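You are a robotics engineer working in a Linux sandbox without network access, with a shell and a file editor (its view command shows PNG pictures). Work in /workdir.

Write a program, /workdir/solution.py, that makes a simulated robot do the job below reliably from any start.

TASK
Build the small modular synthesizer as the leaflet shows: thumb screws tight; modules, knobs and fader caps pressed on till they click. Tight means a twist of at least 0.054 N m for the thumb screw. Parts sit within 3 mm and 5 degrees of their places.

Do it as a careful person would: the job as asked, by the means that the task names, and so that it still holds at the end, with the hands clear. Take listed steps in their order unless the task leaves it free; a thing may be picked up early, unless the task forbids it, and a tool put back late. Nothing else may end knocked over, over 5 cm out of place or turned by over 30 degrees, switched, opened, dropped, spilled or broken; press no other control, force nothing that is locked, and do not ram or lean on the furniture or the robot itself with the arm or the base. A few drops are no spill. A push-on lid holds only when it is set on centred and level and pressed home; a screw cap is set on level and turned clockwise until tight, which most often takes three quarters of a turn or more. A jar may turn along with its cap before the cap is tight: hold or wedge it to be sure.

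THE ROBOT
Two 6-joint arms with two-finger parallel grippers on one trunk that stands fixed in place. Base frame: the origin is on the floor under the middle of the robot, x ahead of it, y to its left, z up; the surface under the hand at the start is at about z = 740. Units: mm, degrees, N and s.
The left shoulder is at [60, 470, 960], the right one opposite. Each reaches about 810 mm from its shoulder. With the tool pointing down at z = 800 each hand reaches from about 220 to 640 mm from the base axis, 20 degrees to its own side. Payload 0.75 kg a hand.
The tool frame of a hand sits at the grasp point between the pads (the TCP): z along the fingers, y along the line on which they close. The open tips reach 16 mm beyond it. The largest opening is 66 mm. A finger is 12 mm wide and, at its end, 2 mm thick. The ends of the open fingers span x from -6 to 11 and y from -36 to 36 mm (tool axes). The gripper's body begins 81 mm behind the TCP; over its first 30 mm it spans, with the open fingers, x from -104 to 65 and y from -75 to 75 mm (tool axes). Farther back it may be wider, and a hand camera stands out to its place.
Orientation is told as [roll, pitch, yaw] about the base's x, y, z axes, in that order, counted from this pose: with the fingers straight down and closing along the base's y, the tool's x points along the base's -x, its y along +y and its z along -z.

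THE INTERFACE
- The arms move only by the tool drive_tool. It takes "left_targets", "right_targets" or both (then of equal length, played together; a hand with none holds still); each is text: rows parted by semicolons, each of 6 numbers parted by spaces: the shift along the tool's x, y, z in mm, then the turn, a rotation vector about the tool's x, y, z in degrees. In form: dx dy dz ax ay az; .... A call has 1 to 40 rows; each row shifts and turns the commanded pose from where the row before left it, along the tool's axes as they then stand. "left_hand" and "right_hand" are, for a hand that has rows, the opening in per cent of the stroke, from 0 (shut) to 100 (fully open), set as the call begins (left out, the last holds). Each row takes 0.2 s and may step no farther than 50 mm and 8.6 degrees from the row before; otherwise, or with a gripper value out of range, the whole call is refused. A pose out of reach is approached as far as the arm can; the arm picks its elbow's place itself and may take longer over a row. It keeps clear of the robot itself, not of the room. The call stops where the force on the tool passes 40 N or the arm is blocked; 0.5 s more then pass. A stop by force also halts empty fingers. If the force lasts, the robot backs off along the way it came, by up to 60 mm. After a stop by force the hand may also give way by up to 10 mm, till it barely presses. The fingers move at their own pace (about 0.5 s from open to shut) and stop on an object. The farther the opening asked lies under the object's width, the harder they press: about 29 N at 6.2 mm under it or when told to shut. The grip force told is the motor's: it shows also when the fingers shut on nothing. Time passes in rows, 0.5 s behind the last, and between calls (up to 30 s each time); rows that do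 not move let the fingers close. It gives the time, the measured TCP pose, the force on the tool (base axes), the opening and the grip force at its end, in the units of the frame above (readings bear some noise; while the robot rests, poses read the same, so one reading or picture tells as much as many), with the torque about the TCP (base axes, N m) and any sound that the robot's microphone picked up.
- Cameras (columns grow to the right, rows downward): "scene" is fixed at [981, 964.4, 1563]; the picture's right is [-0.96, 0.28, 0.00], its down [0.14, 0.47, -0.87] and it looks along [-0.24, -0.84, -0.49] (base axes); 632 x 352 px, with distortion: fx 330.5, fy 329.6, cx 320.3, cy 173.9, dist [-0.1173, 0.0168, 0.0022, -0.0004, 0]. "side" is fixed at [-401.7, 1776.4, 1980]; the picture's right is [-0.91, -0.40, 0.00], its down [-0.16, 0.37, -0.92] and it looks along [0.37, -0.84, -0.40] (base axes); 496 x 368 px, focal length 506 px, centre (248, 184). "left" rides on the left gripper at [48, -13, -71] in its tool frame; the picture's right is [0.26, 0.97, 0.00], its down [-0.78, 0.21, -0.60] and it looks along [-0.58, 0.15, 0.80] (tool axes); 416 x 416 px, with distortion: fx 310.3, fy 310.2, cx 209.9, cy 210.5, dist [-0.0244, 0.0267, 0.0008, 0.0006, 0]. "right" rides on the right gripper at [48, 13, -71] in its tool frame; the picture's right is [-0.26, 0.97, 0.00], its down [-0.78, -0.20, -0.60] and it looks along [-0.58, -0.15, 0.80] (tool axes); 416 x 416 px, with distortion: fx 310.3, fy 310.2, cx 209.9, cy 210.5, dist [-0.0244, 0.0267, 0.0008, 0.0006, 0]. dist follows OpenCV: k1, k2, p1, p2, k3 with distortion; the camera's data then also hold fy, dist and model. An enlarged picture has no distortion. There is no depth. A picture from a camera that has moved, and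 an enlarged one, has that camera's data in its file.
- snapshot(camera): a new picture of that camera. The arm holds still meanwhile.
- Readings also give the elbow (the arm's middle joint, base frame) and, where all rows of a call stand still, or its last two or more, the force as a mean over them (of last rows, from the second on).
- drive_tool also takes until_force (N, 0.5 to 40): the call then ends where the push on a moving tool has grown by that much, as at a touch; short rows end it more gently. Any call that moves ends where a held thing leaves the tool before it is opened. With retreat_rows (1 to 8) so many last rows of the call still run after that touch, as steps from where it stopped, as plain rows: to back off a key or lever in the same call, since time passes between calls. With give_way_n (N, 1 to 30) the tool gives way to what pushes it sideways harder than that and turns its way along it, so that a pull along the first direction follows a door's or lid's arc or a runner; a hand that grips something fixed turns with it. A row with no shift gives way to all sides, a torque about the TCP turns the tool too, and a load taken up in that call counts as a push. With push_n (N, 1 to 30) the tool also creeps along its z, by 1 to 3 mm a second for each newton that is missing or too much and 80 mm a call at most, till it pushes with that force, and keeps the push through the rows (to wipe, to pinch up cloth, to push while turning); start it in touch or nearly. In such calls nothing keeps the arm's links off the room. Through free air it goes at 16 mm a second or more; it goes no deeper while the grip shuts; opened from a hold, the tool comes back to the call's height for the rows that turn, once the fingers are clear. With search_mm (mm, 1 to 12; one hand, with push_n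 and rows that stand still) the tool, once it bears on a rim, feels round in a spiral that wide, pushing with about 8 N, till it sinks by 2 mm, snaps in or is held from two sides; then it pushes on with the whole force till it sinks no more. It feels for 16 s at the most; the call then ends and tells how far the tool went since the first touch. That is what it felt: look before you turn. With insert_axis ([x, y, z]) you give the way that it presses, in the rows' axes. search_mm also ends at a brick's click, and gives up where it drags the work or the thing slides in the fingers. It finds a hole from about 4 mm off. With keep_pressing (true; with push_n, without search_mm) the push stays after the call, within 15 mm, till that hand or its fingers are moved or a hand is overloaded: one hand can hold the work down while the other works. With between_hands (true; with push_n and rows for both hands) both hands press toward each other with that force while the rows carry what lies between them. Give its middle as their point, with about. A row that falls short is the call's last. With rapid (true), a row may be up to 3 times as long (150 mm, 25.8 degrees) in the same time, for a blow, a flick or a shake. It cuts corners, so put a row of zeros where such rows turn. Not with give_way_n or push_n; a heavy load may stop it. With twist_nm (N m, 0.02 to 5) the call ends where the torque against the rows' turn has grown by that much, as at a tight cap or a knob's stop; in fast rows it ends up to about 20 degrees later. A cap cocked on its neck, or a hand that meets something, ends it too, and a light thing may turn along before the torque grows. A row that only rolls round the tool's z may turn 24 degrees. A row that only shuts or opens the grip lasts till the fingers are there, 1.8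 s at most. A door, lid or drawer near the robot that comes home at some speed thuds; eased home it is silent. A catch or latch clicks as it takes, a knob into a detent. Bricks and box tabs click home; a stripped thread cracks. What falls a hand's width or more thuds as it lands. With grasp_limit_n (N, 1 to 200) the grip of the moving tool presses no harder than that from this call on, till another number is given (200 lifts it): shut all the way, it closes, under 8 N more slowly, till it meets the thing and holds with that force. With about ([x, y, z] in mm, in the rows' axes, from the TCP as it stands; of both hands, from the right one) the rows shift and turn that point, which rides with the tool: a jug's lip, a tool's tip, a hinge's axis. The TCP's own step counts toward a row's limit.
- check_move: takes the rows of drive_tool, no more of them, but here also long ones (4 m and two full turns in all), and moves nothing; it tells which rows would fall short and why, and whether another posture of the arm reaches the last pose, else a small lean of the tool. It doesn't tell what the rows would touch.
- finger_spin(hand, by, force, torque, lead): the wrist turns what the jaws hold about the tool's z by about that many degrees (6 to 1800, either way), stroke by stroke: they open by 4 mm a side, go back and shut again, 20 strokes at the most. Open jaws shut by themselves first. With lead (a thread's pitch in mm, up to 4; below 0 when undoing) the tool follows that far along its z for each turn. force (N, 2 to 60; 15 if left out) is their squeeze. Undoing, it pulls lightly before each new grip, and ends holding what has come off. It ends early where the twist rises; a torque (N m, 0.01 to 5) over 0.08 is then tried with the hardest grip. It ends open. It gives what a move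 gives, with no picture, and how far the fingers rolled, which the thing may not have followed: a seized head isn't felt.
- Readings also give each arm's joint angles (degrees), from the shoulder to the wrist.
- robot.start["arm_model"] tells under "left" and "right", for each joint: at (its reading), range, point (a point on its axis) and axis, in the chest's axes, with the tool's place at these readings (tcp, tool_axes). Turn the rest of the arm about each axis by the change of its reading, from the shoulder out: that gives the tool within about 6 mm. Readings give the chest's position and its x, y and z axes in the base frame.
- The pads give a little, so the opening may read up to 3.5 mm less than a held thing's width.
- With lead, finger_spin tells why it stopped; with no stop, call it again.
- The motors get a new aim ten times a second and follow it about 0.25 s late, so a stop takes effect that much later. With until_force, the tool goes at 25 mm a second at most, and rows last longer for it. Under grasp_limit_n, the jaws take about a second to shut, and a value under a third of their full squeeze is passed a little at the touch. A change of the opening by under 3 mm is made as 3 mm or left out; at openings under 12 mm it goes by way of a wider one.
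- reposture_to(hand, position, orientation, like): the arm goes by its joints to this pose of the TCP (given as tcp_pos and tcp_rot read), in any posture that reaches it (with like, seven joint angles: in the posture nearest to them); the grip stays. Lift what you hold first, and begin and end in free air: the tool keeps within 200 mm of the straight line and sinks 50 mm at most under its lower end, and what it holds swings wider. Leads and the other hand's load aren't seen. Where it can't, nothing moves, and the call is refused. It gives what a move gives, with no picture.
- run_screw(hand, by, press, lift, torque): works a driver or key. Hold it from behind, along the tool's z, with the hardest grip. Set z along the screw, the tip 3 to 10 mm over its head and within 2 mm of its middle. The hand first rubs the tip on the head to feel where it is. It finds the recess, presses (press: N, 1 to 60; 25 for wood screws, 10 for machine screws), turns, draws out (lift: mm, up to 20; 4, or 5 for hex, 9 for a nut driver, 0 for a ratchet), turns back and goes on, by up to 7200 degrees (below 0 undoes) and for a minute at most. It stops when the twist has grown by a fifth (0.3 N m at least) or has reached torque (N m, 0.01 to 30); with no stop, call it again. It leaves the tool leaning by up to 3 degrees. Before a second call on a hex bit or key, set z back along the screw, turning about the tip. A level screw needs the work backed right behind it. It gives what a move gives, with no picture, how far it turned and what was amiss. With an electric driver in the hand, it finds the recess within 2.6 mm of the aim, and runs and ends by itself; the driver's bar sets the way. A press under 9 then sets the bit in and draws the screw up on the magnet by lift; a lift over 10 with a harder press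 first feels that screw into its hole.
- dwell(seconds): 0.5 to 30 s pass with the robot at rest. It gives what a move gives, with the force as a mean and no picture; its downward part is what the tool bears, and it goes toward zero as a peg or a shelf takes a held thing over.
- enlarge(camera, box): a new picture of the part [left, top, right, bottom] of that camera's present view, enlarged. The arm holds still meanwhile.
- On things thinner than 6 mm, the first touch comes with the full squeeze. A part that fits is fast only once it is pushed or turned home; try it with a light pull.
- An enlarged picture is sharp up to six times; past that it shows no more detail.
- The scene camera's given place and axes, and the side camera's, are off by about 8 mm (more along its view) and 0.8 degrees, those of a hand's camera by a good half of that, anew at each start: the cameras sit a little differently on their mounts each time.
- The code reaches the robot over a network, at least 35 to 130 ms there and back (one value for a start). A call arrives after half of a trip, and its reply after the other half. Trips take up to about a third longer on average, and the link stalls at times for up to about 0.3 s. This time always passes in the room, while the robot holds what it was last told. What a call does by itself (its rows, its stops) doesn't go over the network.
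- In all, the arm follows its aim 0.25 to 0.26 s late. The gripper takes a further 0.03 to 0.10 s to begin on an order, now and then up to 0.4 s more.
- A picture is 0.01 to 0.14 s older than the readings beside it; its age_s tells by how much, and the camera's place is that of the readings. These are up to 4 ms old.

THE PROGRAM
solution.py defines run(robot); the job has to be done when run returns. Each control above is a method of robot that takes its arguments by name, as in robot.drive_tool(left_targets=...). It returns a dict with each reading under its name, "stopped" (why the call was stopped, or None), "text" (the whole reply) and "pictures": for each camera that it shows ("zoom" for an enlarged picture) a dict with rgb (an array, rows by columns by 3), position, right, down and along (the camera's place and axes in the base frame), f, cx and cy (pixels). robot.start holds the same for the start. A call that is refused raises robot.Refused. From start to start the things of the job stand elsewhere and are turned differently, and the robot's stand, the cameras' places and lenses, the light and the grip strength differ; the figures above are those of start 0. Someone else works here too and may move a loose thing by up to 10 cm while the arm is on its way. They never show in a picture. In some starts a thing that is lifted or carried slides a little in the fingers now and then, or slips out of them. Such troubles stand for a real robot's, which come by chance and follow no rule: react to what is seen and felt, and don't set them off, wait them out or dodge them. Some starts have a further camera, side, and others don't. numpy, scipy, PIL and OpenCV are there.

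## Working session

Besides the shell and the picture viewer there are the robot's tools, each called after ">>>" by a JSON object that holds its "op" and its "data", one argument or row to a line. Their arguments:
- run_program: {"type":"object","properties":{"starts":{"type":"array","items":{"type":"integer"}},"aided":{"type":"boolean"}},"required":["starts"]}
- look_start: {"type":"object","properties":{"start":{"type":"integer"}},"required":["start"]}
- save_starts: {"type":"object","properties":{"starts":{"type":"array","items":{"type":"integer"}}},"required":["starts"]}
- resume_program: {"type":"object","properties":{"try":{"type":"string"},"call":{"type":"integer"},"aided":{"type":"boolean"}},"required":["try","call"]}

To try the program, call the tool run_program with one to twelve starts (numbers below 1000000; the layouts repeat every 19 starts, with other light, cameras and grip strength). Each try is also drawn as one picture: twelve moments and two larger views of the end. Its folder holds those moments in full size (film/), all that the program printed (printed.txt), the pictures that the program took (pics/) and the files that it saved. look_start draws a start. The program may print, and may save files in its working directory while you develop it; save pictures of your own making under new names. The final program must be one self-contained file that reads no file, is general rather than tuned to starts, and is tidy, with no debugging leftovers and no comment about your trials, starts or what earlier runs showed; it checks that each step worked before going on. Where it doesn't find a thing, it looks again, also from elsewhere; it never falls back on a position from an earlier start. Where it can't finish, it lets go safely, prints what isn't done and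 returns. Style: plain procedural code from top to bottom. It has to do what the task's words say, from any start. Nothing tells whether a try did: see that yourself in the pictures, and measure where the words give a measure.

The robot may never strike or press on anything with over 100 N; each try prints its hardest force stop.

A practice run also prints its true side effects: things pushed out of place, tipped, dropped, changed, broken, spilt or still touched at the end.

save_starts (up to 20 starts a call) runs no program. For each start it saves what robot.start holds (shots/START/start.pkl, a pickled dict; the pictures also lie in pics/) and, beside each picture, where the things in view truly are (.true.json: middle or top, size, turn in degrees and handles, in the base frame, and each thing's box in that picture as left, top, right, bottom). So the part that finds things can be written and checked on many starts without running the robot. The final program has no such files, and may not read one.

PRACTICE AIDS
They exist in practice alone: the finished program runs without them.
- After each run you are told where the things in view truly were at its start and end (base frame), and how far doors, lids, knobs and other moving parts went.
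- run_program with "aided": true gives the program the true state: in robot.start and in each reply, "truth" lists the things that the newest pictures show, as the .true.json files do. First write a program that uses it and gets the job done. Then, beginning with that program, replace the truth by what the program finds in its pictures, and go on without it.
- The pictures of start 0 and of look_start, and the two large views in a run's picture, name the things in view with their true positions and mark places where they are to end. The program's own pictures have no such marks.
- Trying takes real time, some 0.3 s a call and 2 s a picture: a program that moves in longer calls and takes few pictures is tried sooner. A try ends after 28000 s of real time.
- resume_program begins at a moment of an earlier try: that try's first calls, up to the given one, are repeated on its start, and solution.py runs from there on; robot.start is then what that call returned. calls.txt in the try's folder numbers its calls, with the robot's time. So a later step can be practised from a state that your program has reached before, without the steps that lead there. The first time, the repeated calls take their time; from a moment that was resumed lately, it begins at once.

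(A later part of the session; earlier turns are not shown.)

>>> {"op": "run_program", "data": {
  "starts": [161,164,165,171,172,175,177,178,181,184,186,188],
  "aided": true
}}

```text
start 161: the program ran to its end; ended at 2778 s after 2077 calls; force stops 0; side effects: none; picture: runs/048_start161/film.png
truly, at the start (base frame, mm): small synthesizer case middle [492.0, 145.0, 762.0], turned -87.0 degrees; walnut cheek middle [488.0, -155.0, 772.0], turned 0.0 degrees; walnut cheek middle [621.0, -158.0, 763.0], turned 15.0 degrees; oscillator module middle [375.0, 406.0, 773.0], turned 3.0 degrees; filter module middle [508.0, 412.0, 773.0], turned 3.0 degrees; envelope module middle [596.0, 513.0, 759.0], turned -88.0 degrees; mixer module middle [306.0, 403.0, 773.0], turned 3.0 degrees; output module middle [444.0, 409.0, 773.0], turned 3.0 degrees; thumb screw middle [446.0, -76.0, 756.0], turned 155.0 degrees; thumb screw middle [455.0, -216.0, 756.0], turned -131.0 degrees; thumb screw middle [457.0, -116.0, 756.0], turned -141.0 degrees; thumb screw middle [425.0, -191.0, 763.0], turned -90.0 degrees; thumb screw middle [425.0, -227.0, 763.0], turned -90.0 degrees; red topped knob middle [302.0, -154.0, 757.0], turned 0.0 degrees; red topped knob middle [370.0, -180.0, 757.0], turned -90.0 degrees; blue topped knob middle [310.0, -264.0, 748.0], turned 106.0 degrees
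truly, at the end (base frame, mm): small synthesizer case middle [485.0, 147.0, 762.0], turned -88.0 degrees; walnut cheek middle [492.0, 7.0, 771.0], turned 93.0 degrees; walnut cheek middle [480.0, 287.0, 771.0], turned 93.0 degrees; oscillator module middle [481.0, 245.0, 783.0], turned -87.0 degrees; filter module middle [483.0, 191.0, 783.0], turned -88.0 degrees; envelope module middle [486.0, 142.0, 783.0], turned -88.0 degrees; mixer module middle [488.0, 93.0, 783.0], turned -88.0 degrees; output module middle [490.0, 44.0, 783.0], turned -88.0 degrees; thumb screw middle [431.0, 91.0, 788.0], turned -66.0 degrees; thumb screw middle [429.0, 140.0, 788.0], turned -68.0 degrees; thumb screw middle [427.0, 188.0, 788.0], turned -89.0 degrees; red topped knob middle [501.0, 245.0, 797.0], turned 47.0 degrees; red topped knob middle [467.0, 244.0, 797.0], turned -121.0 degrees; blue topped knob middle [469.0, 190.0, 797.0], turned 93.0 degrees; blue topped knob middle [503.0, 192.0, 797.0], turned 24.0 degrees; yellow topped knob middle [506.0, 143.0, 797.0], turned -113.0 degrees
Mishap: the cheek doesn't go in
Mishap: the white module slipped out of the fingers
Mishap: the screw couldn't be grasped where it lay
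The synthesizer is built.

start 164: the program ran to its end; ended at 2236 s after 1679 calls; force stops 0; side effects: none; picture: runs/048_start164/film.png
truly, at the start (base frame, mm): small synthesizer case middle [450.0, 23.0, 762.0], turned -82.0 degrees; walnut cheek middle [438.0, -255.0, 772.0], turned 0.0 degrees; walnut cheek middle [591.0, -271.0, 763.0], turned -152.0 degrees; oscillator module middle [333.0, 362.0, 773.0], turned -8.0 degrees; filter module middle [465.0, 343.0, 773.0], turned -8.0 degrees; envelope module middle [528.0, 334.0, 773.0], turned -8.0 degrees; mixer module middle [265.0, 372.0, 773.0], turned -8.0 degrees; output module middle [402.0, 352.0, 773.0], turned -8.0 degrees; green fader cap middle [476.0, -373.0, 749.0], turned -84.0 degrees; knob board middle [380.0, -255.0, 750.0], turned -90.0 degrees; yellow plug middle [671.0, -416.0, 751.0], turned 0.0 degrees; yellow patch lead middle [691.0, -310.0, 748.0]; yellow plug middle [711.0, -416.0, 751.0], turned 0.0 degrees; black cable mat middle [730.0, -335.0, 742.0], turned -90.0 degrees; module holder middle [399.0, 353.0, 757.0], turned -8.0 degrees; green plug middle [749.0, -416.0, 751.0], turned 0.0 degrees
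truly, at the end (base frame, mm): small synthesizer case middle [445.0, 22.0, 762.0], turned -82.0 degrees; walnut cheek middle [465.0, -117.0, 771.0], turned -82.0 degrees; walnut cheek middle [426.0, 161.0, 771.0], turned 98.0 degrees; oscillator module middle [431.0, 119.0, 783.0], turned -83.0 degrees; filter module middle [439.0, 65.0, 783.0], turned -82.0 degrees; envelope module middle [446.0, 17.0, 783.0], turned -82.0 degrees; mixer module middle [453.0, -31.0, 783.0], turned -82.0 degrees; output module middle [459.0, -80.0, 783.0], turned -83.0 degrees; thumb screw middle [389.0, 9.0, 788.0], turned -104.0 degrees; thumb screw middle [396.0, -39.0, 788.0], turned -91.0 degrees; thumb screw middle [403.0, -88.0, 788.0], turned -161.0 degrees; thumb screw middle [375.0, 111.0, 788.0], turned -60.0 degrees; thumb screw middle [382.0, 57.0, 788.0], turned -60.0 degrees; red topped knob middle [417.0, 117.0, 797.0], turned -87.0 degrees; blue topped knob middle [425.0, 63.0, 797.0], turned -135.0 degrees; blue topped knob middle [459.0, 68.0, 797.0], turned 47.0 degrees
The synthesizer is built.

start 165: the program ran to its end; ended at 1888 s after 1091 calls; force stops 0; side effects: none; picture: runs/048_start165/film.png
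truly, at the start (base frame, mm): small synthesizer case middle [419.0, -81.0, 762.0], turned -90.0 degrees; walnut cheek middle [488.0, -355.0, 772.0], turned 0.0 degrees; walnut cheek middle [635.0, -302.0, 763.0], turned -178.0 degrees; oscillator module middle [376.0, 241.0, 773.0], turned 9.0 degrees; filter module middle [507.0, 262.0, 773.0], turned 9.0 degrees; envelope module middle [630.0, 339.0, 759.0], turned -142.0 degrees; mixer module middle [308.0, 230.0, 773.0], turned 9.0 degrees; output module middle [444.0, 252.0, 773.0], turned 9.0 degrees; thumb screw middle [455.0, -363.0, 755.0], turned 80.0 degrees; thumb screw middle [454.0, -285.0, 755.0], turned 68.0 degrees; thumb screw middle [404.0, -360.0, 755.0], turned -168.0 degrees; thumb screw middle [425.0, -391.0, 763.0], turned -90.0 degrees; thumb screw middle [406.0, -430.0, 756.0], turned -8.0 degrees; red topped knob middle [315.0, -330.0, 757.0], turned -90.0 degrees; red topped knob middle [370.0, -380.0, 757.0], turned -90.0 degrees; blue topped knob middle [365.0, -482.0, 748.0], turned 166.0 degrees
truly, at the end (base frame, mm): small synthesizer case middle [419.0, -81.0, 762.0], turned -90.0 degrees; walnut cheek middle [420.0, -222.0, 771.0], turned -90.0 degrees; walnut cheek middle [280.0, 0.0, 763.0], turned 0.0 degrees; oscillator module middle [376.0, 241.0, 773.0], turned 9.0 degrees; filter module middle [507.0, 262.0, 773.0], turned 9.0 degrees; envelope module middle [630.0, 339.0, 759.0], turned -142.0 degrees; mixer module middle [308.0, 230.0, 773.0], turned 9.0 degrees; output module middle [444.0, 252.0, 773.0], turned 9.0 degrees; thumb screw middle [454.0, -363.0, 755.0], turned 80.0 degrees; thumb screw middle [453.0, -285.0, 755.0], turned 68.0 degrees; thumb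 screw middle [403.0, -360.0, 755.0], turned -168.0 degrees; thumb screw middle [424.0, -391.0, 763.0], turned -90.0 degrees; thumb screw middle [405.0, -430.0, 756.0], turned -8.0 degrees; red topped knob middle [369.0, -380.0, 757.0], turned -90.0 degrees; blue topped knob middle [365.0, -482.0, 748.0], turned 166.0 degrees; blue topped knob middle [369.0, -280.0, 757.0], turned -90.0 degrees
Mishap: the cheek slipped out of the fingers
Mishap: no cheek is found
Mishap: no cheek is found
Mishap: no cheek is found
Mishap: no cheek is found
Mishap: no cheek is found
Mishap: no cheek is found
Mishap: the grasp of the cheek failed
Mishap: no cheek is found
Mishap: no cheek is found
Mishap: no arm reaches the place
Mishap: no arm reaches the place
Mishap: no arm reaches the place
Mishap: no arm reaches the place
Mishap: no arm reaches the place
Not done: cheek, red module, blue module, yellow module, green module, white module, screw, screw, screw, screw, screw, red knob, red knob, blue knob, blue knob, yellow knob, white knob, cap, cap

start 171: the program ran to its end; ended at 2356 s after 1382 calls; force stops 0; side effects: none; picture: runs/048_start171/film.png
truly, at the start (base frame, mm): small synthesizer case middle [456.0, 41.0, 762.0], turned -92.0 degrees; walnut cheek middle [438.0, -255.0, 772.0], turned 0.0 degrees; walnut cheek middle [498.0, -255.0, 772.0], turned 0.0 degrees; oscillator module middle [329.0, 330.0, 773.0], turned 0.0 degrees; filter module middle [462.0, 330.0, 773.0], turned 0.0 degrees; envelope module middle [526.0, 330.0, 773.0], turned 0.0 degrees; mixer module middle [260.0, 330.0, 773.0], turned 0.0 degrees; output module middle [398.0, 330.0, 773.0], turned 0.0 degrees; thumb screw middle [408.0, -211.0, 755.0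], turned 62.0 degrees; thumb screw middle [352.0, -325.0, 755.0], turned 138.0 degrees; thumb screw middle [375.0, -255.0, 763.0], turned -90.0 degrees; thumb screw middle [375.0, -291.0, 763.0], turned -90.0 degrees; thumb screw middle [406.0, -294.0, 755.0], turned 37.0 degrees; red topped knob middle [320.0, -280.0, 757.0], turned -90.0 degrees; blue topped knob middle [339.0, -368.0, 748.0], turned 80.0 degrees; yellow topped knob middle [320.0, -330.0, 757.0], turned -90.0 degrees
truly, at the end (base frame, mm): small synthesizer case middle [456.0, 41.0, 762.0], turned -92.0 degrees; walnut cheek middle [451.0, -99.0, 771.0], turned -92.0 degrees; walnut cheek middle [414.0, -59.0, 790.0], turned -2.0 degrees; oscillator module middle [329.0, 330.0, 773.0], turned 0.0 degrees; filter module middle [462.0, 330.0, 773.0], turned 0.0 degrees; envelope module middle [526.0, 330.0, 773.0], turned 0.0 degrees; mixer module middle [260.0, 330.0, 773.0], turned 0.0 degrees; output module middle [398.0, 330.0, 773.0], turned 0.0 degrees; thumb screw middle [406.0, -212.0, 755.0], turned 62.0 degrees; thumb screw middle [350.0, -326.0, 755.0], turned 137.0 degrees; thumb screw middle [373.0, -291.0, 763.0], turned -90.0 degrees; thumb screw middle [404.0, -295.0, 755.0], turned 37.0 degrees; red topped knob middle [264.0, -230.0, 757.0], turned -90.0 degrees; blue topped knob middle [339.0, -368.0, 748.0], turned 80.0 degrees; blue topped knob middle [319.0, -180.0, 757.0], turned -90.0 degrees; yellow topped knob middle [318.0, -330.0, 757.0], turned -90.0 degrees
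Mishap: the cheek slipped out of the fingers
Mishap: the cheek slipped out of the fingers
Mishap: no cheek is found
Mishap: no cheek is found
Mishap: no cheek is found
Mishap: no cheek is found
Mishap: no cheek is found
Mishap: no cheek is found
Mishap: no cheek is found
Mishap: no cheek is found
Mishap: no cheek is found
Mishap: no cheek is found
Mishap: no cheek is found
Mishap: no cheek is found
Mishap: no cheek is found
Not done: cheek, red module, blue module, yellow module, green module, white module, screw, screw, screw, screw, screw, red knob, red knob, blue knob, blue knob, yellow knob, white knob, cap, cap

start 172: the program ran to its end; ended at 2333 s after 1611 calls; force stops 0; side effects: none; picture: runs/048_start172/film.png
truly, at the start (base frame, mm): small synthesizer case middle [474.0, 35.0, 762.0], turned -78.0 degrees; walnut cheek middle [538.0, -255.0, 772.0], turned 0.0 degrees; walnut cheek middle [694.0, -315.0, 763.0], turned -9.0 degrees; oscillator module middle [429.0, 310.0, 773.0], turned 0.0 degrees; filter module middle [562.0, 310.0, 773.0], turned 0.0 degrees; envelope module middle [626.0, 310.0, 773.0], turned 0.0 degrees; mixer module middle [360.0, 310.0, 773.0], turned 0.0 degrees; output module middle [498.0, 310.0, 773.0], turned 0.0 degrees; thumb screw middle [511.0, -299.0, 756.0], turned 99.0 degrees; thumb screw middle [475.0, -219.0, 763.0], turned -90.0 degrees; thumb screw middle [475.0, -255.0, 763.0], turned -90.0 degrees; thumb screw middle [475.0, -291.0, 763.0], turned -90.0 degrees; thumb screw middle [509.0, -201.0, 756.0], turned -77.0 degrees; red topped knob middle [365.0, -230.0, 757.0], turned -90.0 degrees; red topped knob middle [443.0, -271.0, 757.0], turned -56.0 degrees; blue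 topped knob middle [589.0, -368.0, 748.0], turned 15.0 degrees
truly, at the end (base frame, mm): small synthesizer case middle [364.0, 68.0, 762.0], turned -89.0 degrees; walnut cheek middle [363.0, 208.0, 771.0], turned -89.0 degrees; walnut cheek middle [365.0, -73.0, 771.0], turned -89.0 degrees; oscillator module middle [364.0, 165.0, 783.0], turned -89.0 degrees; filter module middle [364.0, 111.0, 783.0], turned -90.0 degrees; envelope module middle [364.0, 63.0, 783.0], turned -89.0 degrees; mixer module middle [365.0, 14.0, 783.0], turned -89.0 degrees; output module middle [553.0, 140.0, 757.0], turned 150.0 degrees; red topped knob middle [363.0, -230.0, 757.0], turned -90.0 degrees; red topped knob middle [440.0, -272.0, 757.0], turned -56.0 degrees; blue topped knob middle [589.0, -368.0, 748.0], turned 15.0 degrees; blue topped knob middle [437.0, -189.0, 757.0], turned -118.0 degrees; yellow topped knob middle [417.0, -331.0, 757.0], turned -90.0 degrees; green fader cap middle [366.0, -267.0, 755.0], turned 139.0 degrees; green fader cap middle [418.0, -231.0, 757.0], turned -90.0 degrees; module holder middle [495.0, 311.0, 757.0], turned 0.0 degrees
Mishap: the cheek slipped out of the fingers
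Mishap: the cheek slipped out of the fingers
Mishap: the red module slipped out of the fingers
Mishap: the blue module slipped out of the fingers
Mishap: the blue module slipped out of the fingers
Mishap: the green module slipped out of the fingers
Mishap: the green module slipped out of the fingers
Mishap: the green module slipped out of the fingers
Mishap: the white module slipped out of the fingers
Mishap: the white module slipped out of the fingers
Mishap: the white module slipped out of the fingers
Mishap: the white module slipped out of the fingers
Mishap: the white module slipped out of the fingers
Mishap: no white module is found
Mishap: no white module is found
Mishap: no white module is found
Mishap: no white module is found
Mishap: no white module is found
Mishap: no white module is found
Mishap: no white module is found
Mishap: no white module is found
Mishap: no white module is found
Mishap: no white module is found
Not done: white module, screw, screw, screw, screw, screw, red knob, red knob, blue knob, blue knob, yellow knob, white knob, cap, cap

start 175: the program ran to its end; ended at 2713 s after 1863 calls; force stops 1, the hardest at 40 N; side effects: none; picture: runs/048_start175/film.png
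truly, at the start (base frame, mm): small synthesizer case middle [446.0, -76.0, 762.0], turned -93.0 degrees; walnut cheek middle [438.0, -355.0, 772.0], turned 0.0 degrees; walnut cheek middle [568.0, -396.0, 763.0], turned -149.0 degrees; oscillator module middle [334.0, 240.0, 773.0], turned 8.0 degrees; filter module middle [466.0, 258.0, 773.0], turned 8.0 degrees; envelope module middle [529.0, 267.0, 773.0], turned 8.0 degrees; mixer module middle [266.0, 230.0, 773.0], turned 8.0 degrees; output module middle [403.0, 249.0, 773.0], turned 8.0 degrees; thumb screw middle [375.0, -283.0, 763.0], turned -90.0 degrees; thumb screw middle [375.0, -319.0, 763.0], turned -90.0 degrees; thumb screw middle [375.0, -355.0, 763.0], turned -90.0 degrees; thumb screw middle [375.0, -391.0, 763.0], turned -90.0 degrees; thumb screw middle [375.0, -427.0, 763.0], turned -90.0 degrees; red topped knob middle [247.0, -468.0, 748.0], turned 43.0 degrees; red topped knob middle [330.0, -384.0, 757.0], turned 152.0 degrees; blue topped knob middle [265.0, -430.0, 757.0], turned -90.0 degrees
truly, at the end (base frame, mm): small synthesizer case middle [441.0, -77.0, 762.0], turned -93.0 degrees; walnut cheek middle [448.0, 63.0, 771.0], turned 87.0 degrees; walnut cheek middle [435.0, -217.0, 771.0], turned 87.0 degrees; oscillator module middle [446.0, 21.0, 783.0], turned -92.0 degrees; filter module middle [443.0, -33.0, 783.0], turned -92.0 degrees; envelope module middle [441.0, -82.0, 783.0], turned -93.0 degrees; mixer module middle [439.0, -131.0, 783.0], turned -93.0 degrees; output module middle [437.0, -179.0, 783.0], turned -93.0 degrees; thumb screw middle [389.0, 23.0, 788.0], turned 124.0 degrees; thumb screw middle [387.0, -30.0, 788.0], turned 173.0 degrees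; thumb screw middle [384.0, -79.0, 788.0], turned -175.0 degrees; thumb screw middle [382.0, -128.0, 788.0], turned 5.0 degrees; red topped knob middle [466.0, 20.0, 797.0], turned -172.0 degrees; red topped knob middle [432.0, 21.0, 797.0], turned -11.0 degrees; blue topped knob middle [429.0, -32.0, 797.0], turned -134.0 degrees; blue topped knob middle [463.0, -34.0, 797.0], turned -173.0 degrees
Mishap: the cheek slipped out of the fingers
Mishap: the white module slipped out of the fingers
Mishap: the red knob slipped out of the fingers
Mishap: the red knob slipped out of the fingers
Mishap: the cap slipped out of the fingers
Mishap: the cap couldn't be grasped where it lay
Mishap: stopped in row 1 (right hand): the force on the tool passed its limit at 40 N (the readings are from after the stop); the commanded pose is now the measured one
The synthesizer is built.

start 177: the program ran to its end; ended at 3650 s after 2238 calls; force stops 0; side effects: none; picture: runs/048_start177/film.png
truly, at the start (base frame, mm): small synthesizer case middle [443.0, 78.0, 762.0], turned -84.0 degrees; walnut cheek middle [438.0, -205.0, 772.0], turned 0.0 degrees; walnut cheek middle [575.0, -242.0, 768.0], turned 131.0 degrees; oscillator module middle [329.0, 360.0, 773.0], turned 0.0 degrees; filter module middle [462.0, 360.0, 773.0], turned 0.0 degrees; envelope module middle [616.0, 388.0, 759.0], turned 16.0 degrees; mixer module middle [260.0, 360.0, 773.0], turned 0.0 degrees; output module middle [398.0, 360.0, 773.0], turned 0.0 degrees; thumb screw middle [375.0, -133.0, 763.0], turned -90.0 degrees; thumb screw middle [375.0, -169.0, 763.0], turned -90.0 degrees; thumb screw middle [375.0, -205.0, 763.0], turned -90.0 degrees; thumb screw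 middle [406.0, -171.0, 756.0], turned -7.0 degrees; thumb screw middle [401.0, -285.0, 756.0], turned 123.0 degrees; red topped knob middle [284.0, -319.0, 748.0], turned 26.0 degrees; red topped knob middle [320.0, -230.0, 757.0], turned -90.0 degrees; blue topped knob middle [473.0, -235.0, 757.0], turned -136.0 degrees
truly, at the end (base frame, mm): small synthesizer case middle [439.0, 79.0, 762.0], turned -84.0 degrees; walnut cheek middle [453.0, -61.0, 771.0], turned -84.0 degrees; walnut cheek middle [426.0, 219.0, 771.0], turned -84.0 degrees; oscillator module middle [430.0, 176.0, 783.0], turned -84.0 degrees; filter module middle [435.0, 122.0, 783.0], turned -84.0 degrees; envelope module middle [439.0, 74.0, 783.0], turned -85.0 degrees; mixer module middle [431.0, 145.0, 809.0], turned -54.0 degrees; output module middle [399.0, 360.0, 773.0], turned 0.0 degrees; thumb screw middle [400.0, -283.0, 755.0], turned 89.0 degrees; module holder middle [395.0, 360.0, 757.0], turned 0.0 degrees; knob board middle [379.0, -205.0, 750.0], turned -90.0 degrees; yellow plug middle [671.0, -366.0, 751.0], turned 0.0 degrees; red plug middle [671.0, 536.0, 751.0], turned 0.0 degrees; red patch lead middle [692.0, 430.0, 748.0]; yellow plug middle [711.0, -366.0, 751.0], turned 0.0 degrees; red plug middle [711.0, 536.0, 751.0], turned 0.0 degrees
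Mishap: the cheek slipped out of the fingers
Mishap: no cheek is found
Mishap: no cheek is found
Mishap: no cheek is found
Mishap: no cheek is found
Mishap: no cheek is found
Mishap: no cheek is found
Mishap: no cheek is found
Mishap: no cheek is found
Mishap: no cheek is found
Mishap: the red module slipped out of the fingers
Mishap: the yellow module slipped out of the fingers
Mishap: the green module slipped out of the fingers
Mishap: no green module is found
Mishap: the grasp of the green module failed
Mishap: the green module slipped out of the fingers
Mishap: the green module couldn't be grasped where it lay
Mishap: the green module couldn't be grasped where it lay
Mishap: no green module is found
Mishap: no green module is found
Mishap: no green module is found
Mishap: no green module is found
Mishap: no green module is found
Mishap: no green module is found
Mishap: no green module is found
Mishap: no green module is found
Mishap: no green module is found
Not done: green module, white module, screw, screw, screw, screw, screw, red knob, red knob, blue knob, blue knob, yellow knob, white knob, cap, cap

start 178: the program ran to its end; ended at 2726 s after 1789 calls; force stops 0; side effects: none; picture: runs/048_start178/film.png
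truly, at the start (base frame, mm): small synthesizer case middle [433.0, 38.0, 762.0], turned -81.0 degrees; walnut cheek middle [438.0, -255.0, 772.0], turned 0.0 degrees; walnut cheek middle [598.0, -295.0, 751.0], turned 0.0 degrees; oscillator module middle [337.0, 329.0, 773.0], turned 5.0 degrees; filter module middle [470.0, 340.0, 773.0], turned 5.0 degrees; envelope module middle [592.0, 367.0, 763.0], turned 155.0 degrees; mixer module middle [269.0, 324.0, 773.0], turned 5.0 degrees; output module middle [406.0, 335.0, 773.0], turned 5.0 degrees; thumb screw middle [405.0, -305.0, 755.0], turned -3.0 degrees; thumb screw middle [375.0, -219.0, 763.0], turned -90.0 degrees; thumb screw middle [375.0, -255.0, 763.0], turned -90.0 degrees; thumb screw middle [375.0, -291.0, 763.0], turned -90.0 degrees; thumb screw middle [348.0, -172.0, 755.0], turned 146.0 degrees; red topped knob middle [320.0, -280.0, 757.0], turned -90.0 degrees; yellow topped knob middle [320.0, -330.0, 757.0], turned -90.0 degrees; green fader cap middle [320.0, -230.0, 757.0], turned -90.0 degrees
truly, at the end (base frame, mm): small synthesizer case middle [429.0, 38.0, 762.0], turned -81.0 degrees; walnut cheek middle [452.0, -101.0, 771.0], turned -81.0 degrees; walnut cheek middle [406.0, 177.0, 771.0], turned -81.0 degrees; oscillator module middle [413.0, 134.0, 783.0], turned -81.0 degrees; filter module middle [422.0, 81.0, 783.0], turned -81.0 degrees; envelope module middle [430.0, 33.0, 783.0], turned -81.0 degrees; mixer module middle [428.0, 145.0, 814.0], turned -37.0 degrees; output module middle [406.0, 335.0, 773.0], turned 5.0 degrees; thumb screw middle [403.0, -306.0, 755.0], turned -3.0 degrees; thumb screw middle [372.0, -292.0, 763.0], turned -90.0 degrees;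 yellow topped knob middle [317.0, -331.0, 757.0], turned -90.0 degrees; module holder middle [403.0, 335.0, 757.0], turned 5.0 degrees; knob board middle [377.0, -256.0, 750.0], turned -90.0 degrees; yellow plug middle [671.0, -416.0, 751.0], turned 0.0 degrees; red plug middle [671.0, 486.0, 751.0], turned 0.0 degrees; red patch lead middle [692.0, 380.0, 748.0]
Mishap: the cheek slipped out of the fingers
Mishap: the cheek slipped out of the fingers
Mishap: the cheek slipped out of the fingers
Mishap: the cheek slipped out of the fingers
Mishap: dropped
Mishap: the red module slipped out of the fingers
Mishap: the red module slipped out of the fingers
Mishap: the blue module slipped out of the fingers
Mishap: the blue module slipped out of the fingers
Mishap: the green module slipped out of the fingers
Mishap: no green module is found
Mishap: no green module is found
Mishap: no green module is found
Mishap: no green module is found
Mishap: no green module is found
Mishap: no green module is found
Mishap: no green module is found
Mishap: no green module is found
Mishap: no green module is found
Mishap: no green module is found
Mishap: no green module is found
Mishap: no green module is found
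Mishap: no green module is found
Mishap: no green module is found
Mishap: the grasp of the case failed
Mishap: the grasp of the case failed
Not done: green module, white module, screw, screw, screw, screw, screw, red knob, red knob, blue knob, blue knob, yellow knob, white knob, cap, cap

start 181: the program ran to its end; ended at 2635 s after 1599 calls; force stops 0; side effects: skiff cheek0 on the floor; picture: runs/048_start181/film.png
truly, at the start (base frame, mm): small synthesizer case middle [420.0, 124.0, 762.0], turned -91.0 degrees; walnut cheek middle [488.0, -155.0, 772.0], turned 0.0 degrees; walnut cheek middle [624.0, -81.0, 763.0], turned 0.0 degrees; oscillator module middle [378.0, 467.0, 773.0], turned -6.0 degrees; filter module middle [510.0, 453.0, 773.0], turned -6.0 degrees; envelope module middle [645.0, 466.0, 759.0], turned 111.0 degrees; mixer module middle [310.0, 475.0, 773.0], turned -6.0 degrees; output module middle [447.0, 460.0, 773.0], turned -6.0 degrees; thumb screw middle [425.0, -83.0, 763.0], turned -90.0 degrees; thumb screw middle [425.0, -119.0, 763.0], turned -90.0 degrees; thumb screw middle [457.0, -119.0, 756.0], turned 55.0 degrees; thumb screw middle [425.0, -191.0, 763.0], turned -90.0 degrees; thumb screw middle [444.0, -227.0, 756.0], turned -123.0 degrees; red topped knob middle [290.0, -118.0, 757.0], turned 95.0 degrees; red topped knob middle [370.0, -180.0, 757.0], turned -90.0 degrees; blue topped knob middle [299.0, -227.0, 757.0], turned -178.0 degrees
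truly, at the end (base frame, mm): small synthesizer case middle [420.0, 124.0, 762.0], turned -91.0 degrees; walnut cheek middle [419.0, -690.0, 8.0], turned 52.0 degrees; walnut cheek middle [418.0, -16.0, 771.0], turned 89.0 degrees; oscillator module middle [378.0, 467.0, 773.0], turned -6.0 degrees; filter module middle [510.0, 453.0, 773.0], turned -6.0 degrees; envelope module middle [645.0, 466.0, 759.0], turned 111.0 degrees; mixer module middle [310.0, 475.0, 773.0], turned -6.0 degrees; output module middle [447.0, 460.0, 773.0], turned -6.0 degrees; green fader cap middle [412.0, -267.0, 746.0], turned -2.0 degrees; module holder middle [444.0, 460.0, 757.0], turned -6.0 degrees; knob board middle [429.0, -155.0, 750.0], turned -90.0 degrees
Mishap: the cheek slipped out of the fingers
Mishap: the cheek slipped out of the fingers
Mishap: the cheek slipped out of the fingers
Mishap: the cheek slipped out of the fingers
Mishap: no cheek is found
Mishap: no cheek is found
Mishap: no cheek is found
Mishap: no cheek is found
Mishap: no cheek is found
Mishap: no cheek is found
Mishap: no cheek is found
Mishap: no cheek is found
Mishap: no cheek is found
Mishap: no cheek is found
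Mishap: no cheek is found
Mishap: no cheek is found
Mishap: no cheek is found
Mishap: no arm reaches the place
Mishap: no arm reaches the place
Not done: cheek, red module, blue module, yellow module, green module, white module, screw, screw, screw, screw, screw, red knob, red knob, blue knob, blue knob, yellow knob, white knob, cap, cap

start 184: the program ran to its end; ended at 2430 s after 1758 calls; force stops 0; side effects: none; picture: runs/048_start184/film.png
truly, at the start (base frame, mm): small synthesizer case middle [419.0, -81.0, 762.0], turned -90.0 degrees; walnut cheek middle [488.0, -355.0, 772.0], turned 0.0 degrees; walnut cheek middle [635.0, -302.0, 763.0], turned -178.0 degrees; oscillator module middle [376.0, 241.0, 773.0], turned 9.0 degrees; filter module middle [507.0, 262.0, 773.0], turned 9.0 degrees; envelope module middle [630.0, 339.0, 759.0], turned -142.0 degrees; mixer module middle [308.0, 230.0, 773.0], turned 9.0 degrees; output module middle [444.0, 252.0, 773.0], turned 9.0 degrees; thumb screw middle [455.0, -363.0, 755.0], turned 80.0 degrees; thumb screw middle [454.0, -285.0, 755.0], turned 68.0 degrees; thumb screw middle [404.0, -360.0, 755.0], turned -168.0 degrees; thumb screw middle [425.0, -391.0, 763.0], turned -90.0 degrees; thumb screw middle [406.0, -430.0, 756.0], turned -8.0 degrees; red topped knob middle [370.0, -380.0, 757.0], turned -90.0 degrees; blue topped knob middle [365.0, -482.0, 748.0], turned 166.0 degrees; yellow topped knob middle [368.0, -332.0, 757.0], turned -99.0 degrees
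truly, at the end (base frame, mm): small synthesizer case middle [413.0, -85.0, 762.0], turned -90.0 degrees; walnut cheek middle [415.0, -225.0, 771.0], turned -90.0 degrees; walnut cheek middle [413.0, 55.0, 771.0], turned -90.0 degrees; oscillator module middle [413.0, 13.0, 783.0], turned -90.0 degrees; filter module middle [413.0, -41.0, 783.0], turned -89.0 degrees; envelope module middle [414.0, -90.0, 783.0], turned -89.0 degrees; mixer module middle [414.0, -139.0, 783.0], turned -90.0 degrees; output module middle [414.0, -188.0, 783.0], turned -89.0 degrees; thumb screw middle [357.0, -90.0, 788.0], turned -67.0 degrees; thumb screw middle [356.0, -42.0, 788.0], turned -70.0 degrees; thumb screw middle [357.0, -139.0, 788.0], turned 84.0 degrees; thumb screw middle [356.0, 12.0, 788.0], turned -77.0 degrees; thumb screw middle [357.0, -188.0, 788.0], turned 37.0 degrees; red topped knob middle [433.0, 13.0, 797.0], turned 1.0 degrees; red topped knob middle [399.0, 13.0, 797.0], turned -95.0 degrees; blue topped knob middle [399.0, -41.0, 797.0], turned 144.0 degrees
Mishap: the blue module slipped out of the fingers
Mishap: the blue module slipped out of the fingers
Mishap: stopped in row 6 (right hand): the held thing left the tool; the commanded pose is now the measured one
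Mishap: the screw couldn't be grasped where it lay
Mishap: the cap couldn't be grasped where it lay
The synthesizer is built.

start 186: the program ran to its end; ended at 3747 s after 2431 calls; force stops 0; side effects: none; picture: runs/048_start186/film.png
truly, at the start (base frame, mm): small synthesizer case middle [542.0, -68.0, 762.0], turned -103.0 degrees; walnut cheek middle [538.0, -355.0, 772.0], turned 0.0 degrees; walnut cheek middle [668.0, -433.0, 763.0], turned -149.0 degrees; oscillator module middle [430.0, 187.0, 773.0], turned -2.0 degrees; filter module middle [563.0, 183.0, 773.0], turned -2.0 degrees; envelope module middle [627.0, 181.0, 773.0], turned -2.0 degrees; mixer module middle [361.0, 189.0, 773.0], turned -2.0 degrees; output module middle [499.0, 185.0, 773.0], turned -2.0 degrees; thumb screw middle [475.0, -283.0, 763.0], turned -90.0 degrees; thumb screw middle [475.0, -319.0, 763.0], turned -90.0 degrees; thumb screw middle [501.0, -309.0, 756.0], turned -157.0 degrees; thumb screw middle [503.0, -397.0, 756.0], turned -159.0 degrees; thumb screw middle [502.0, -348.0, 756.0], turned 24.0 degrees; red topped knob middle [365.0, -330.0, 757.0], turned -90.0 degrees; red topped knob middle [438.0, -370.0, 757.0], turned -41.0 degrees; blue topped knob middle [365.0, -430.0, 757.0], turned -90.0 degrees
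truly, at the end (base frame, mm): small synthesizer case middle [537.0, -69.0, 762.0], turned -103.0 degrees; walnut cheek middle [505.0, -206.0, 771.0], turned -103.0 degrees; walnut cheek middle [569.0, 68.0, 771.0], turned -103.0 degrees; oscillator module middle [559.0, 26.0, 783.0], turned -103.0 degrees; filter module middle [547.0, -26.0, 783.0], turned -103.0 degrees; envelope module middle [536.0, -74.0, 783.0], turned -103.0 degrees; mixer module middle [524.0, -121.0, 783.0], turned -103.0 degrees; output module middle [513.0, -169.0, 783.0], turned -102.0 degrees; thumb screw middle [504.0, 39.0, 788.0], turned 27.0 degrees; thumb screw middle [491.0, -13.0, 788.0], turned -48.0 degrees; thumb screw middle [480.0, -61.0, 788.0], turned -156.0 degrees; thumb screw middle [469.0, -108.0, 788.0], turned -162.0 degrees; thumb screw middle [442.0, -335.0, 761.0], turned 130.0 degrees; red topped knob middle [356.0, -331.0, 757.0], turned -91.0 degrees; red topped knob middle [429.0, -372.0, 757.0], turned -41.0 degrees; blue topped knob middle [355.0, -431.0, 757.0], turned -90.0 degrees
Mishap: the cheek slipped out of the fingers
Mishap: the red module slipped out of the fingers
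Mishap: the red module slipped out of the fingers
Mishap: the blue module isn't fast
Mishap: the blue module isn't fast
Mishap: the yellow module slipped out of the fingers
Mishap: the yellow module slipped out of the fingers
Mishap: the white module slipped out of the fingers
Mishap: the white module slipped out of the fingers
Mishap: the white module slipped out of the fingers
Mishap: the screw slipped out of the fingers
Mishap: the screw slipped out of the fingers
Mishap: the screw couldn't be grasped where it lay
Mishap: the screw couldn't be grasped where it lay
Mishap: the screw couldn't be grasped where it lay
Mishap: the screw couldn't be grasped where it lay
Mishap: the screw couldn't be grasped where it lay
Mishap: the screw couldn't be grasped where it lay
Mishap: the screw couldn't be grasped where it lay
Mishap: the screw couldn't be grasped where it lay
Mishap: the screw couldn't be grasped where it lay
Mishap: the screw couldn't be grasped where it lay
Mishap: the screw couldn't be grasped where it lay
Mishap: the screw couldn't be grasped where it lay
Mishap: the screw couldn't be grasped where it lay
Mishap: the screw couldn't be grasped where it lay
Mishap: the screw couldn't be grasped where it lay
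Mishap: the screw couldn't be grasped where it lay
Mishap: the screw couldn't be grasped where it lay
Mishap: the screw couldn't be grasped where it lay
Mishap: the screw couldn't be grasped where it lay
Mishap: the screw couldn't be grasped where it lay
Mishap: the screw couldn't be grasped where it lay
Mishap: the screw couldn't be grasped where it lay
Mishap: the screw couldn't be grasped where it lay
Mishap: the screw couldn't be grasped where it lay
Mishap: the screw couldn't be grasped where it lay
Mishap: the screw couldn't be grasped where it lay
Not done: screw, red knob, red knob, blue knob, blue knob, yellow knob, white knob, cap, cap

start 188: the program ran to its end; ended at 4405 s after 2992 calls; force stops 0; side effects: none; picture: runs/048_start188/film.png
truly, at the start (base frame, mm): small synthesizer case middle [420.0, -11.0, 762.0], turned -97.0 degrees; walnut cheek middle [438.0, -305.0, 772.0], turned 0.0 degrees; walnut cheek middle [571.0, -286.0, 748.0], turned -9.0 degrees; oscillator module middle [329.0, 279.0, 773.0], turned 15.0 degrees; filter module middle [457.0, 314.0, 773.0], turned 15.0 degrees; envelope module middle [519.0, 330.0, 773.0], turned 15.0 degrees; mixer module middle [262.0, 261.0, 773.0], turned 15.0 degrees; output module middle [395.0, 297.0, 773.0], turned 15.0 degrees; thumb screw middle [403.0, -383.0, 755.0], turned 61.0 degrees; thumb screw middle [398.0, -300.0, 755.0], turned 42.0 degrees; thumb screw middle [348.0, -361.0, 755.0], turned 149.0 degrees; thumb screw middle [400.0, -243.0, 755.0], turned 136.0 degrees; red topped knob middle [316.0, -318.0, 757.0], turned -8.0 degrees; blue topped knob middle [262.0, -273.0, 757.0], turned -117.0 degrees; blue topped knob middle [320.0, -230.0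, 757.0], turned -90.0 degrees; yellow topped knob middle [320.0, -380.0, 757.0], turned -90.0 degrees
truly, at the end (base frame, mm): small synthesizer case middle [416.0, -12.0, 762.0], turned -97.0 degrees; walnut cheek middle [399.0, -152.0, 771.0], turned -97.0 degrees; walnut cheek middle [434.0, 127.0, 771.0], turned 83.0 degrees; oscillator module middle [429.0, 85.0, 783.0], turned -97.0 degrees; filter module middle [422.0, 31.0, 783.0], turned -97.0 degrees; envelope module middle [416.0, -17.0, 783.0], turned -97.0 degrees; mixer module middle [410.0, -66.0, 783.0], turned -96.0 degrees; output module middle [404.0, -114.0, 783.0], turned -97.0 degrees; thumb screw middle [372.0, 92.0, 788.0], turned 164.0 degrees; thumb screw middle [347.0, -107.0, 788.0], turned -62.0 degrees; thumb screw middle [359.0, -10.0, 788.0], turned -44.0 degrees; thumb screw middle [353.0, -58.0, 788.0], turned -88.0 degrees; thumb screw middle [365.0, 38.0, 788.0], turned -119.0 degrees; red topped knob middle [415.0, 86.0, 797.0], turned -74.0 degrees; red topped knob middle [449.0, 82.0, 797.0], turned 60.0 degrees; blue topped knob middle [408.0, 33.0, 797.0], turned 60.0 degrees
Mishap: the cheek slipped out of the fingers
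Mishap: no cheek is found
Mishap: the cheek slipped out of the fingers
Mishap: the cheek slipped out of the fingers
Mishap: the cheek slipped out of the fingers
Mishap: the cheek slipped out of the fingers
Mishap: the cheek couldn't be grasped where it lay
Mishap: the cheek slipped out of the fingers
Mishap: dropped
Mishap: the cheek slipped out of the fingers
Mishap: the cheek slipped out of the fingers
Mishap: the cheek slipped out of the fingers
Mishap: the cheek slipped out of the fingers
Mishap: the cheek slipped out of the fingers
Mishap: the cheek doesn't go in
Mishap: the red module slipped out of the fingers
Mishap: the white module isn't fast
Mishap: the screw slipped out of the fingers
Mishap: the grasp of the screw failed
Mishap: dropped
Mishap: the screw slipped out of the fingers
Mishap: the yellow knob slipped out of the fingers
Mishap: the yellow knob slipped out of the fingers
Mishap: the cap slipped out of the fingers
The synthesizer is built.
```

```bash
cd /workdir
grep -a -n "MISHAP" runs/048_start165/log.txt | head -3; n=$(grep -a -n "MISHAP.*slipped" runs/048_start165/log.txt | head -1 | cut -d: -f1); grep -a -E "^ *[0-9.]+ edge" runs/048_start165/log.txt; sed -n "$((n-14)),$((n+40))p" runs/048_start165/log.txt | grep -a -v "   \. " | cut -c1-210; grep -a -A12 "MISHAP no arm" runs/048_start165/log.txt | head -3 | cut -c1-200;  grep -a -B8 "MISHAP no arm" runs/048_start165/log.txt | grep -a -v "   \. " | head -8 | cut -c1-200
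```

```text
408: 552.5 MISHAP the cheek slipped out of the fingers
511: 716.7 MISHAP no cheek is found
608: 875.6 MISHAP no cheek is found
 139.5 edge 236.0 -0.0 71.0 0.2891035
 542.0 GRIP cheek 15.1 16 [ 0.83 -0.02  1.29]
 542.0 view 174 watch 1_finger:0.00 -1_finger:0.06 1_finger:0.50 board:1.00 cheek:0.72
 542.0        cheek [ 634.3 -302.5  763.5] yaw -177.0 tilt 8.3 in tool [-0.04 -0.02 13.79] [-0.  0. -1.]
 550.5 view 175 watch 1_finger:0.00 -1_finger:0.06 1_finger:0.50 case:0.93 red_module:0.72 green_module:0.89 holder:0.82 cheek:0.48
 550.5        cheek [279.7   0.2 787.9] yaw 0.6 tilt 0.5 in tool [-0.04 -0.02 13.8 ] [-0.  0. -1.]
 552.5 MISHAP the cheek slipped out of the fingers
 557.1 STEP 1 cheek
 558.3 view 176 look 1_finger:0.00 -1_finger:0.06 1_finger:0.50 case:0.97 green_module:0.95 holder:0.98
 561.3 view 177 look 1_finger:0.00 -1_finger:0.06 1_finger:0.50 case:0.83
 561.3 fits cheek s0.30 a0.42 [208. -31. 742.] tilt 94 hz -1 hx 139 | s0.43 a0.07 [279.  -5. 768.] tilt 1 hz 59 hx 0
 565.1 view 179 look 1_finger:0.00 -1_finger:0.06 1_finger:0.50 case:0.82 red_module:0.81 green_module:0.69 white_module:1.00 holder:0.33 board:0.83
 573.4 view 180 look 1_finger:0.00 -1_finger:0.06 1_finger:0.50 case:0.53 red_module:0.63 blue_module:0.85 yellow_module:0.70 green_module:0.63 white_module:0.87
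 576.6 view 181 look 1_finger:0.00 -1_finger:0.06 1_finger:0.50 case:0.78 red_module:0.62 blue_module:0.80 yellow_module:0.79 green_module:0.80 white_module:0.68
 576.6 fits holder s0.54 a0.31 [438. 250. 740.] tilt 0 hz 50 hx 9
 576.6 FOUND AGAIN True holder [437.6 250.3 740. ] yaw 9.2 tilt 0.0
 582.9 view 183 look 1_finger:0.00 -1_finger:0.06 1_finger:0.50 case:0.96 board:0.75 red_knob:0.80 blue_knob:0.74 yellow_knob:0.83 white_knob:0.77 cap:0.51 cap:0.58 screw:0.41 screw:0.63 screw:0.85 screw:0.87
 585.7 view 184 look 1_finger:0.00 -1_finger:0.06 1_finger:0.50 case:0.83 board:0.76 red_knob:0.58 red_knob:0.79 blue_knob:0.71 blue_knob:0.92 yellow_knob:0.71 white_knob:0.67 cap:0.61 cap:0.77 screw:0.67 screw
 588.9 view 185 look 1_finger:0.00 -1_finger:0.06 1_finger:0.50 case:0.80 board:0.80 blue_knob:0.75 yellow_knob:0.77 cap:0.62 cap:0.65 screw:0.66 screw:0.74
 592.0 view 186 look 1_finger:0.00 -1_finger:0.06 1_finger:0.50
 595.0 view 187 look 1_finger:0.00 -1_finger:0.06 1_finger:0.50
 595.0 fits cheek s0.58 a0.10 [ 720. -426.  749.] tilt 90 hz 0 hx -11 | s0.70 a0.07 [ 701. -440.  770.] tilt 10 hz -155 hx 0
 598.8 view 189 look 1_finger:0.00 -1_finger:0.06 1_finger:0.50
 598.8 fits cheek s0.46 a0.10 [ 720. -426.  749.] tilt 89 hz 0 hx 27 | s0.45 a0.05 [ 707. -466.  774.] tilt 11 hz -33 hx 2
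 602.1 view 191 look 1_finger:0.00 -1_finger:0.06 1_finger:0.50
 605.0 view 192 look 1_finger:0.00 -1_finger:0.06 1_finger:0.50
 605.0 fits cheek s0.52 a0.11 [ 721. -387.  747.] tilt 90 hz -0 hx -2 | s0.62 a0.06 [ 706. -403.  762.] tilt 1 hz -26 hx 0
1866.7 MISHAP no arm reaches the place
1871.2    . l 1 [329.2 451.8 961.3] lag [-0.03  0.01  0.02  0.01 -0.01 -0.17] F [-2. -1. -1.] w 65.9 0.1
1871.9    . r 1 [ 731.2 -460.3  908.9] lag [ 0.01  0.01  0.    0.   -0.01  0.  ] F [12.  2.  2.] w 65.9 0.0
1859.1 fits cheek s0.41 a0.08 [ 730. -388.  746.] tilt 90 hz -1 hx 40 | s0.28 a0.04 [ 777. -343.  748.] tilt 90 hz 88 hx 153
1864.0 view 582 look 1_finger:0.00 -1_finger:0.06 1_finger:0.50
1866.7 view 583 look 1_finger:0.00 -1_finger:0.06 1_finger:0.50
1866.7 fits cheek s0.56 a0.13 [ 774. -537.  740.] tilt 85 hz 89 hx 106 | s0.49 a0.12 [ 727. -492.  743.] tilt 89 hz -1 hx -57
1866.7 holes 89.0 -0.15
1866.7 holes -91.0 -0.15
1866.7 MISHAP no arm reaches the place
1871.9 STEP 1 cheek
```

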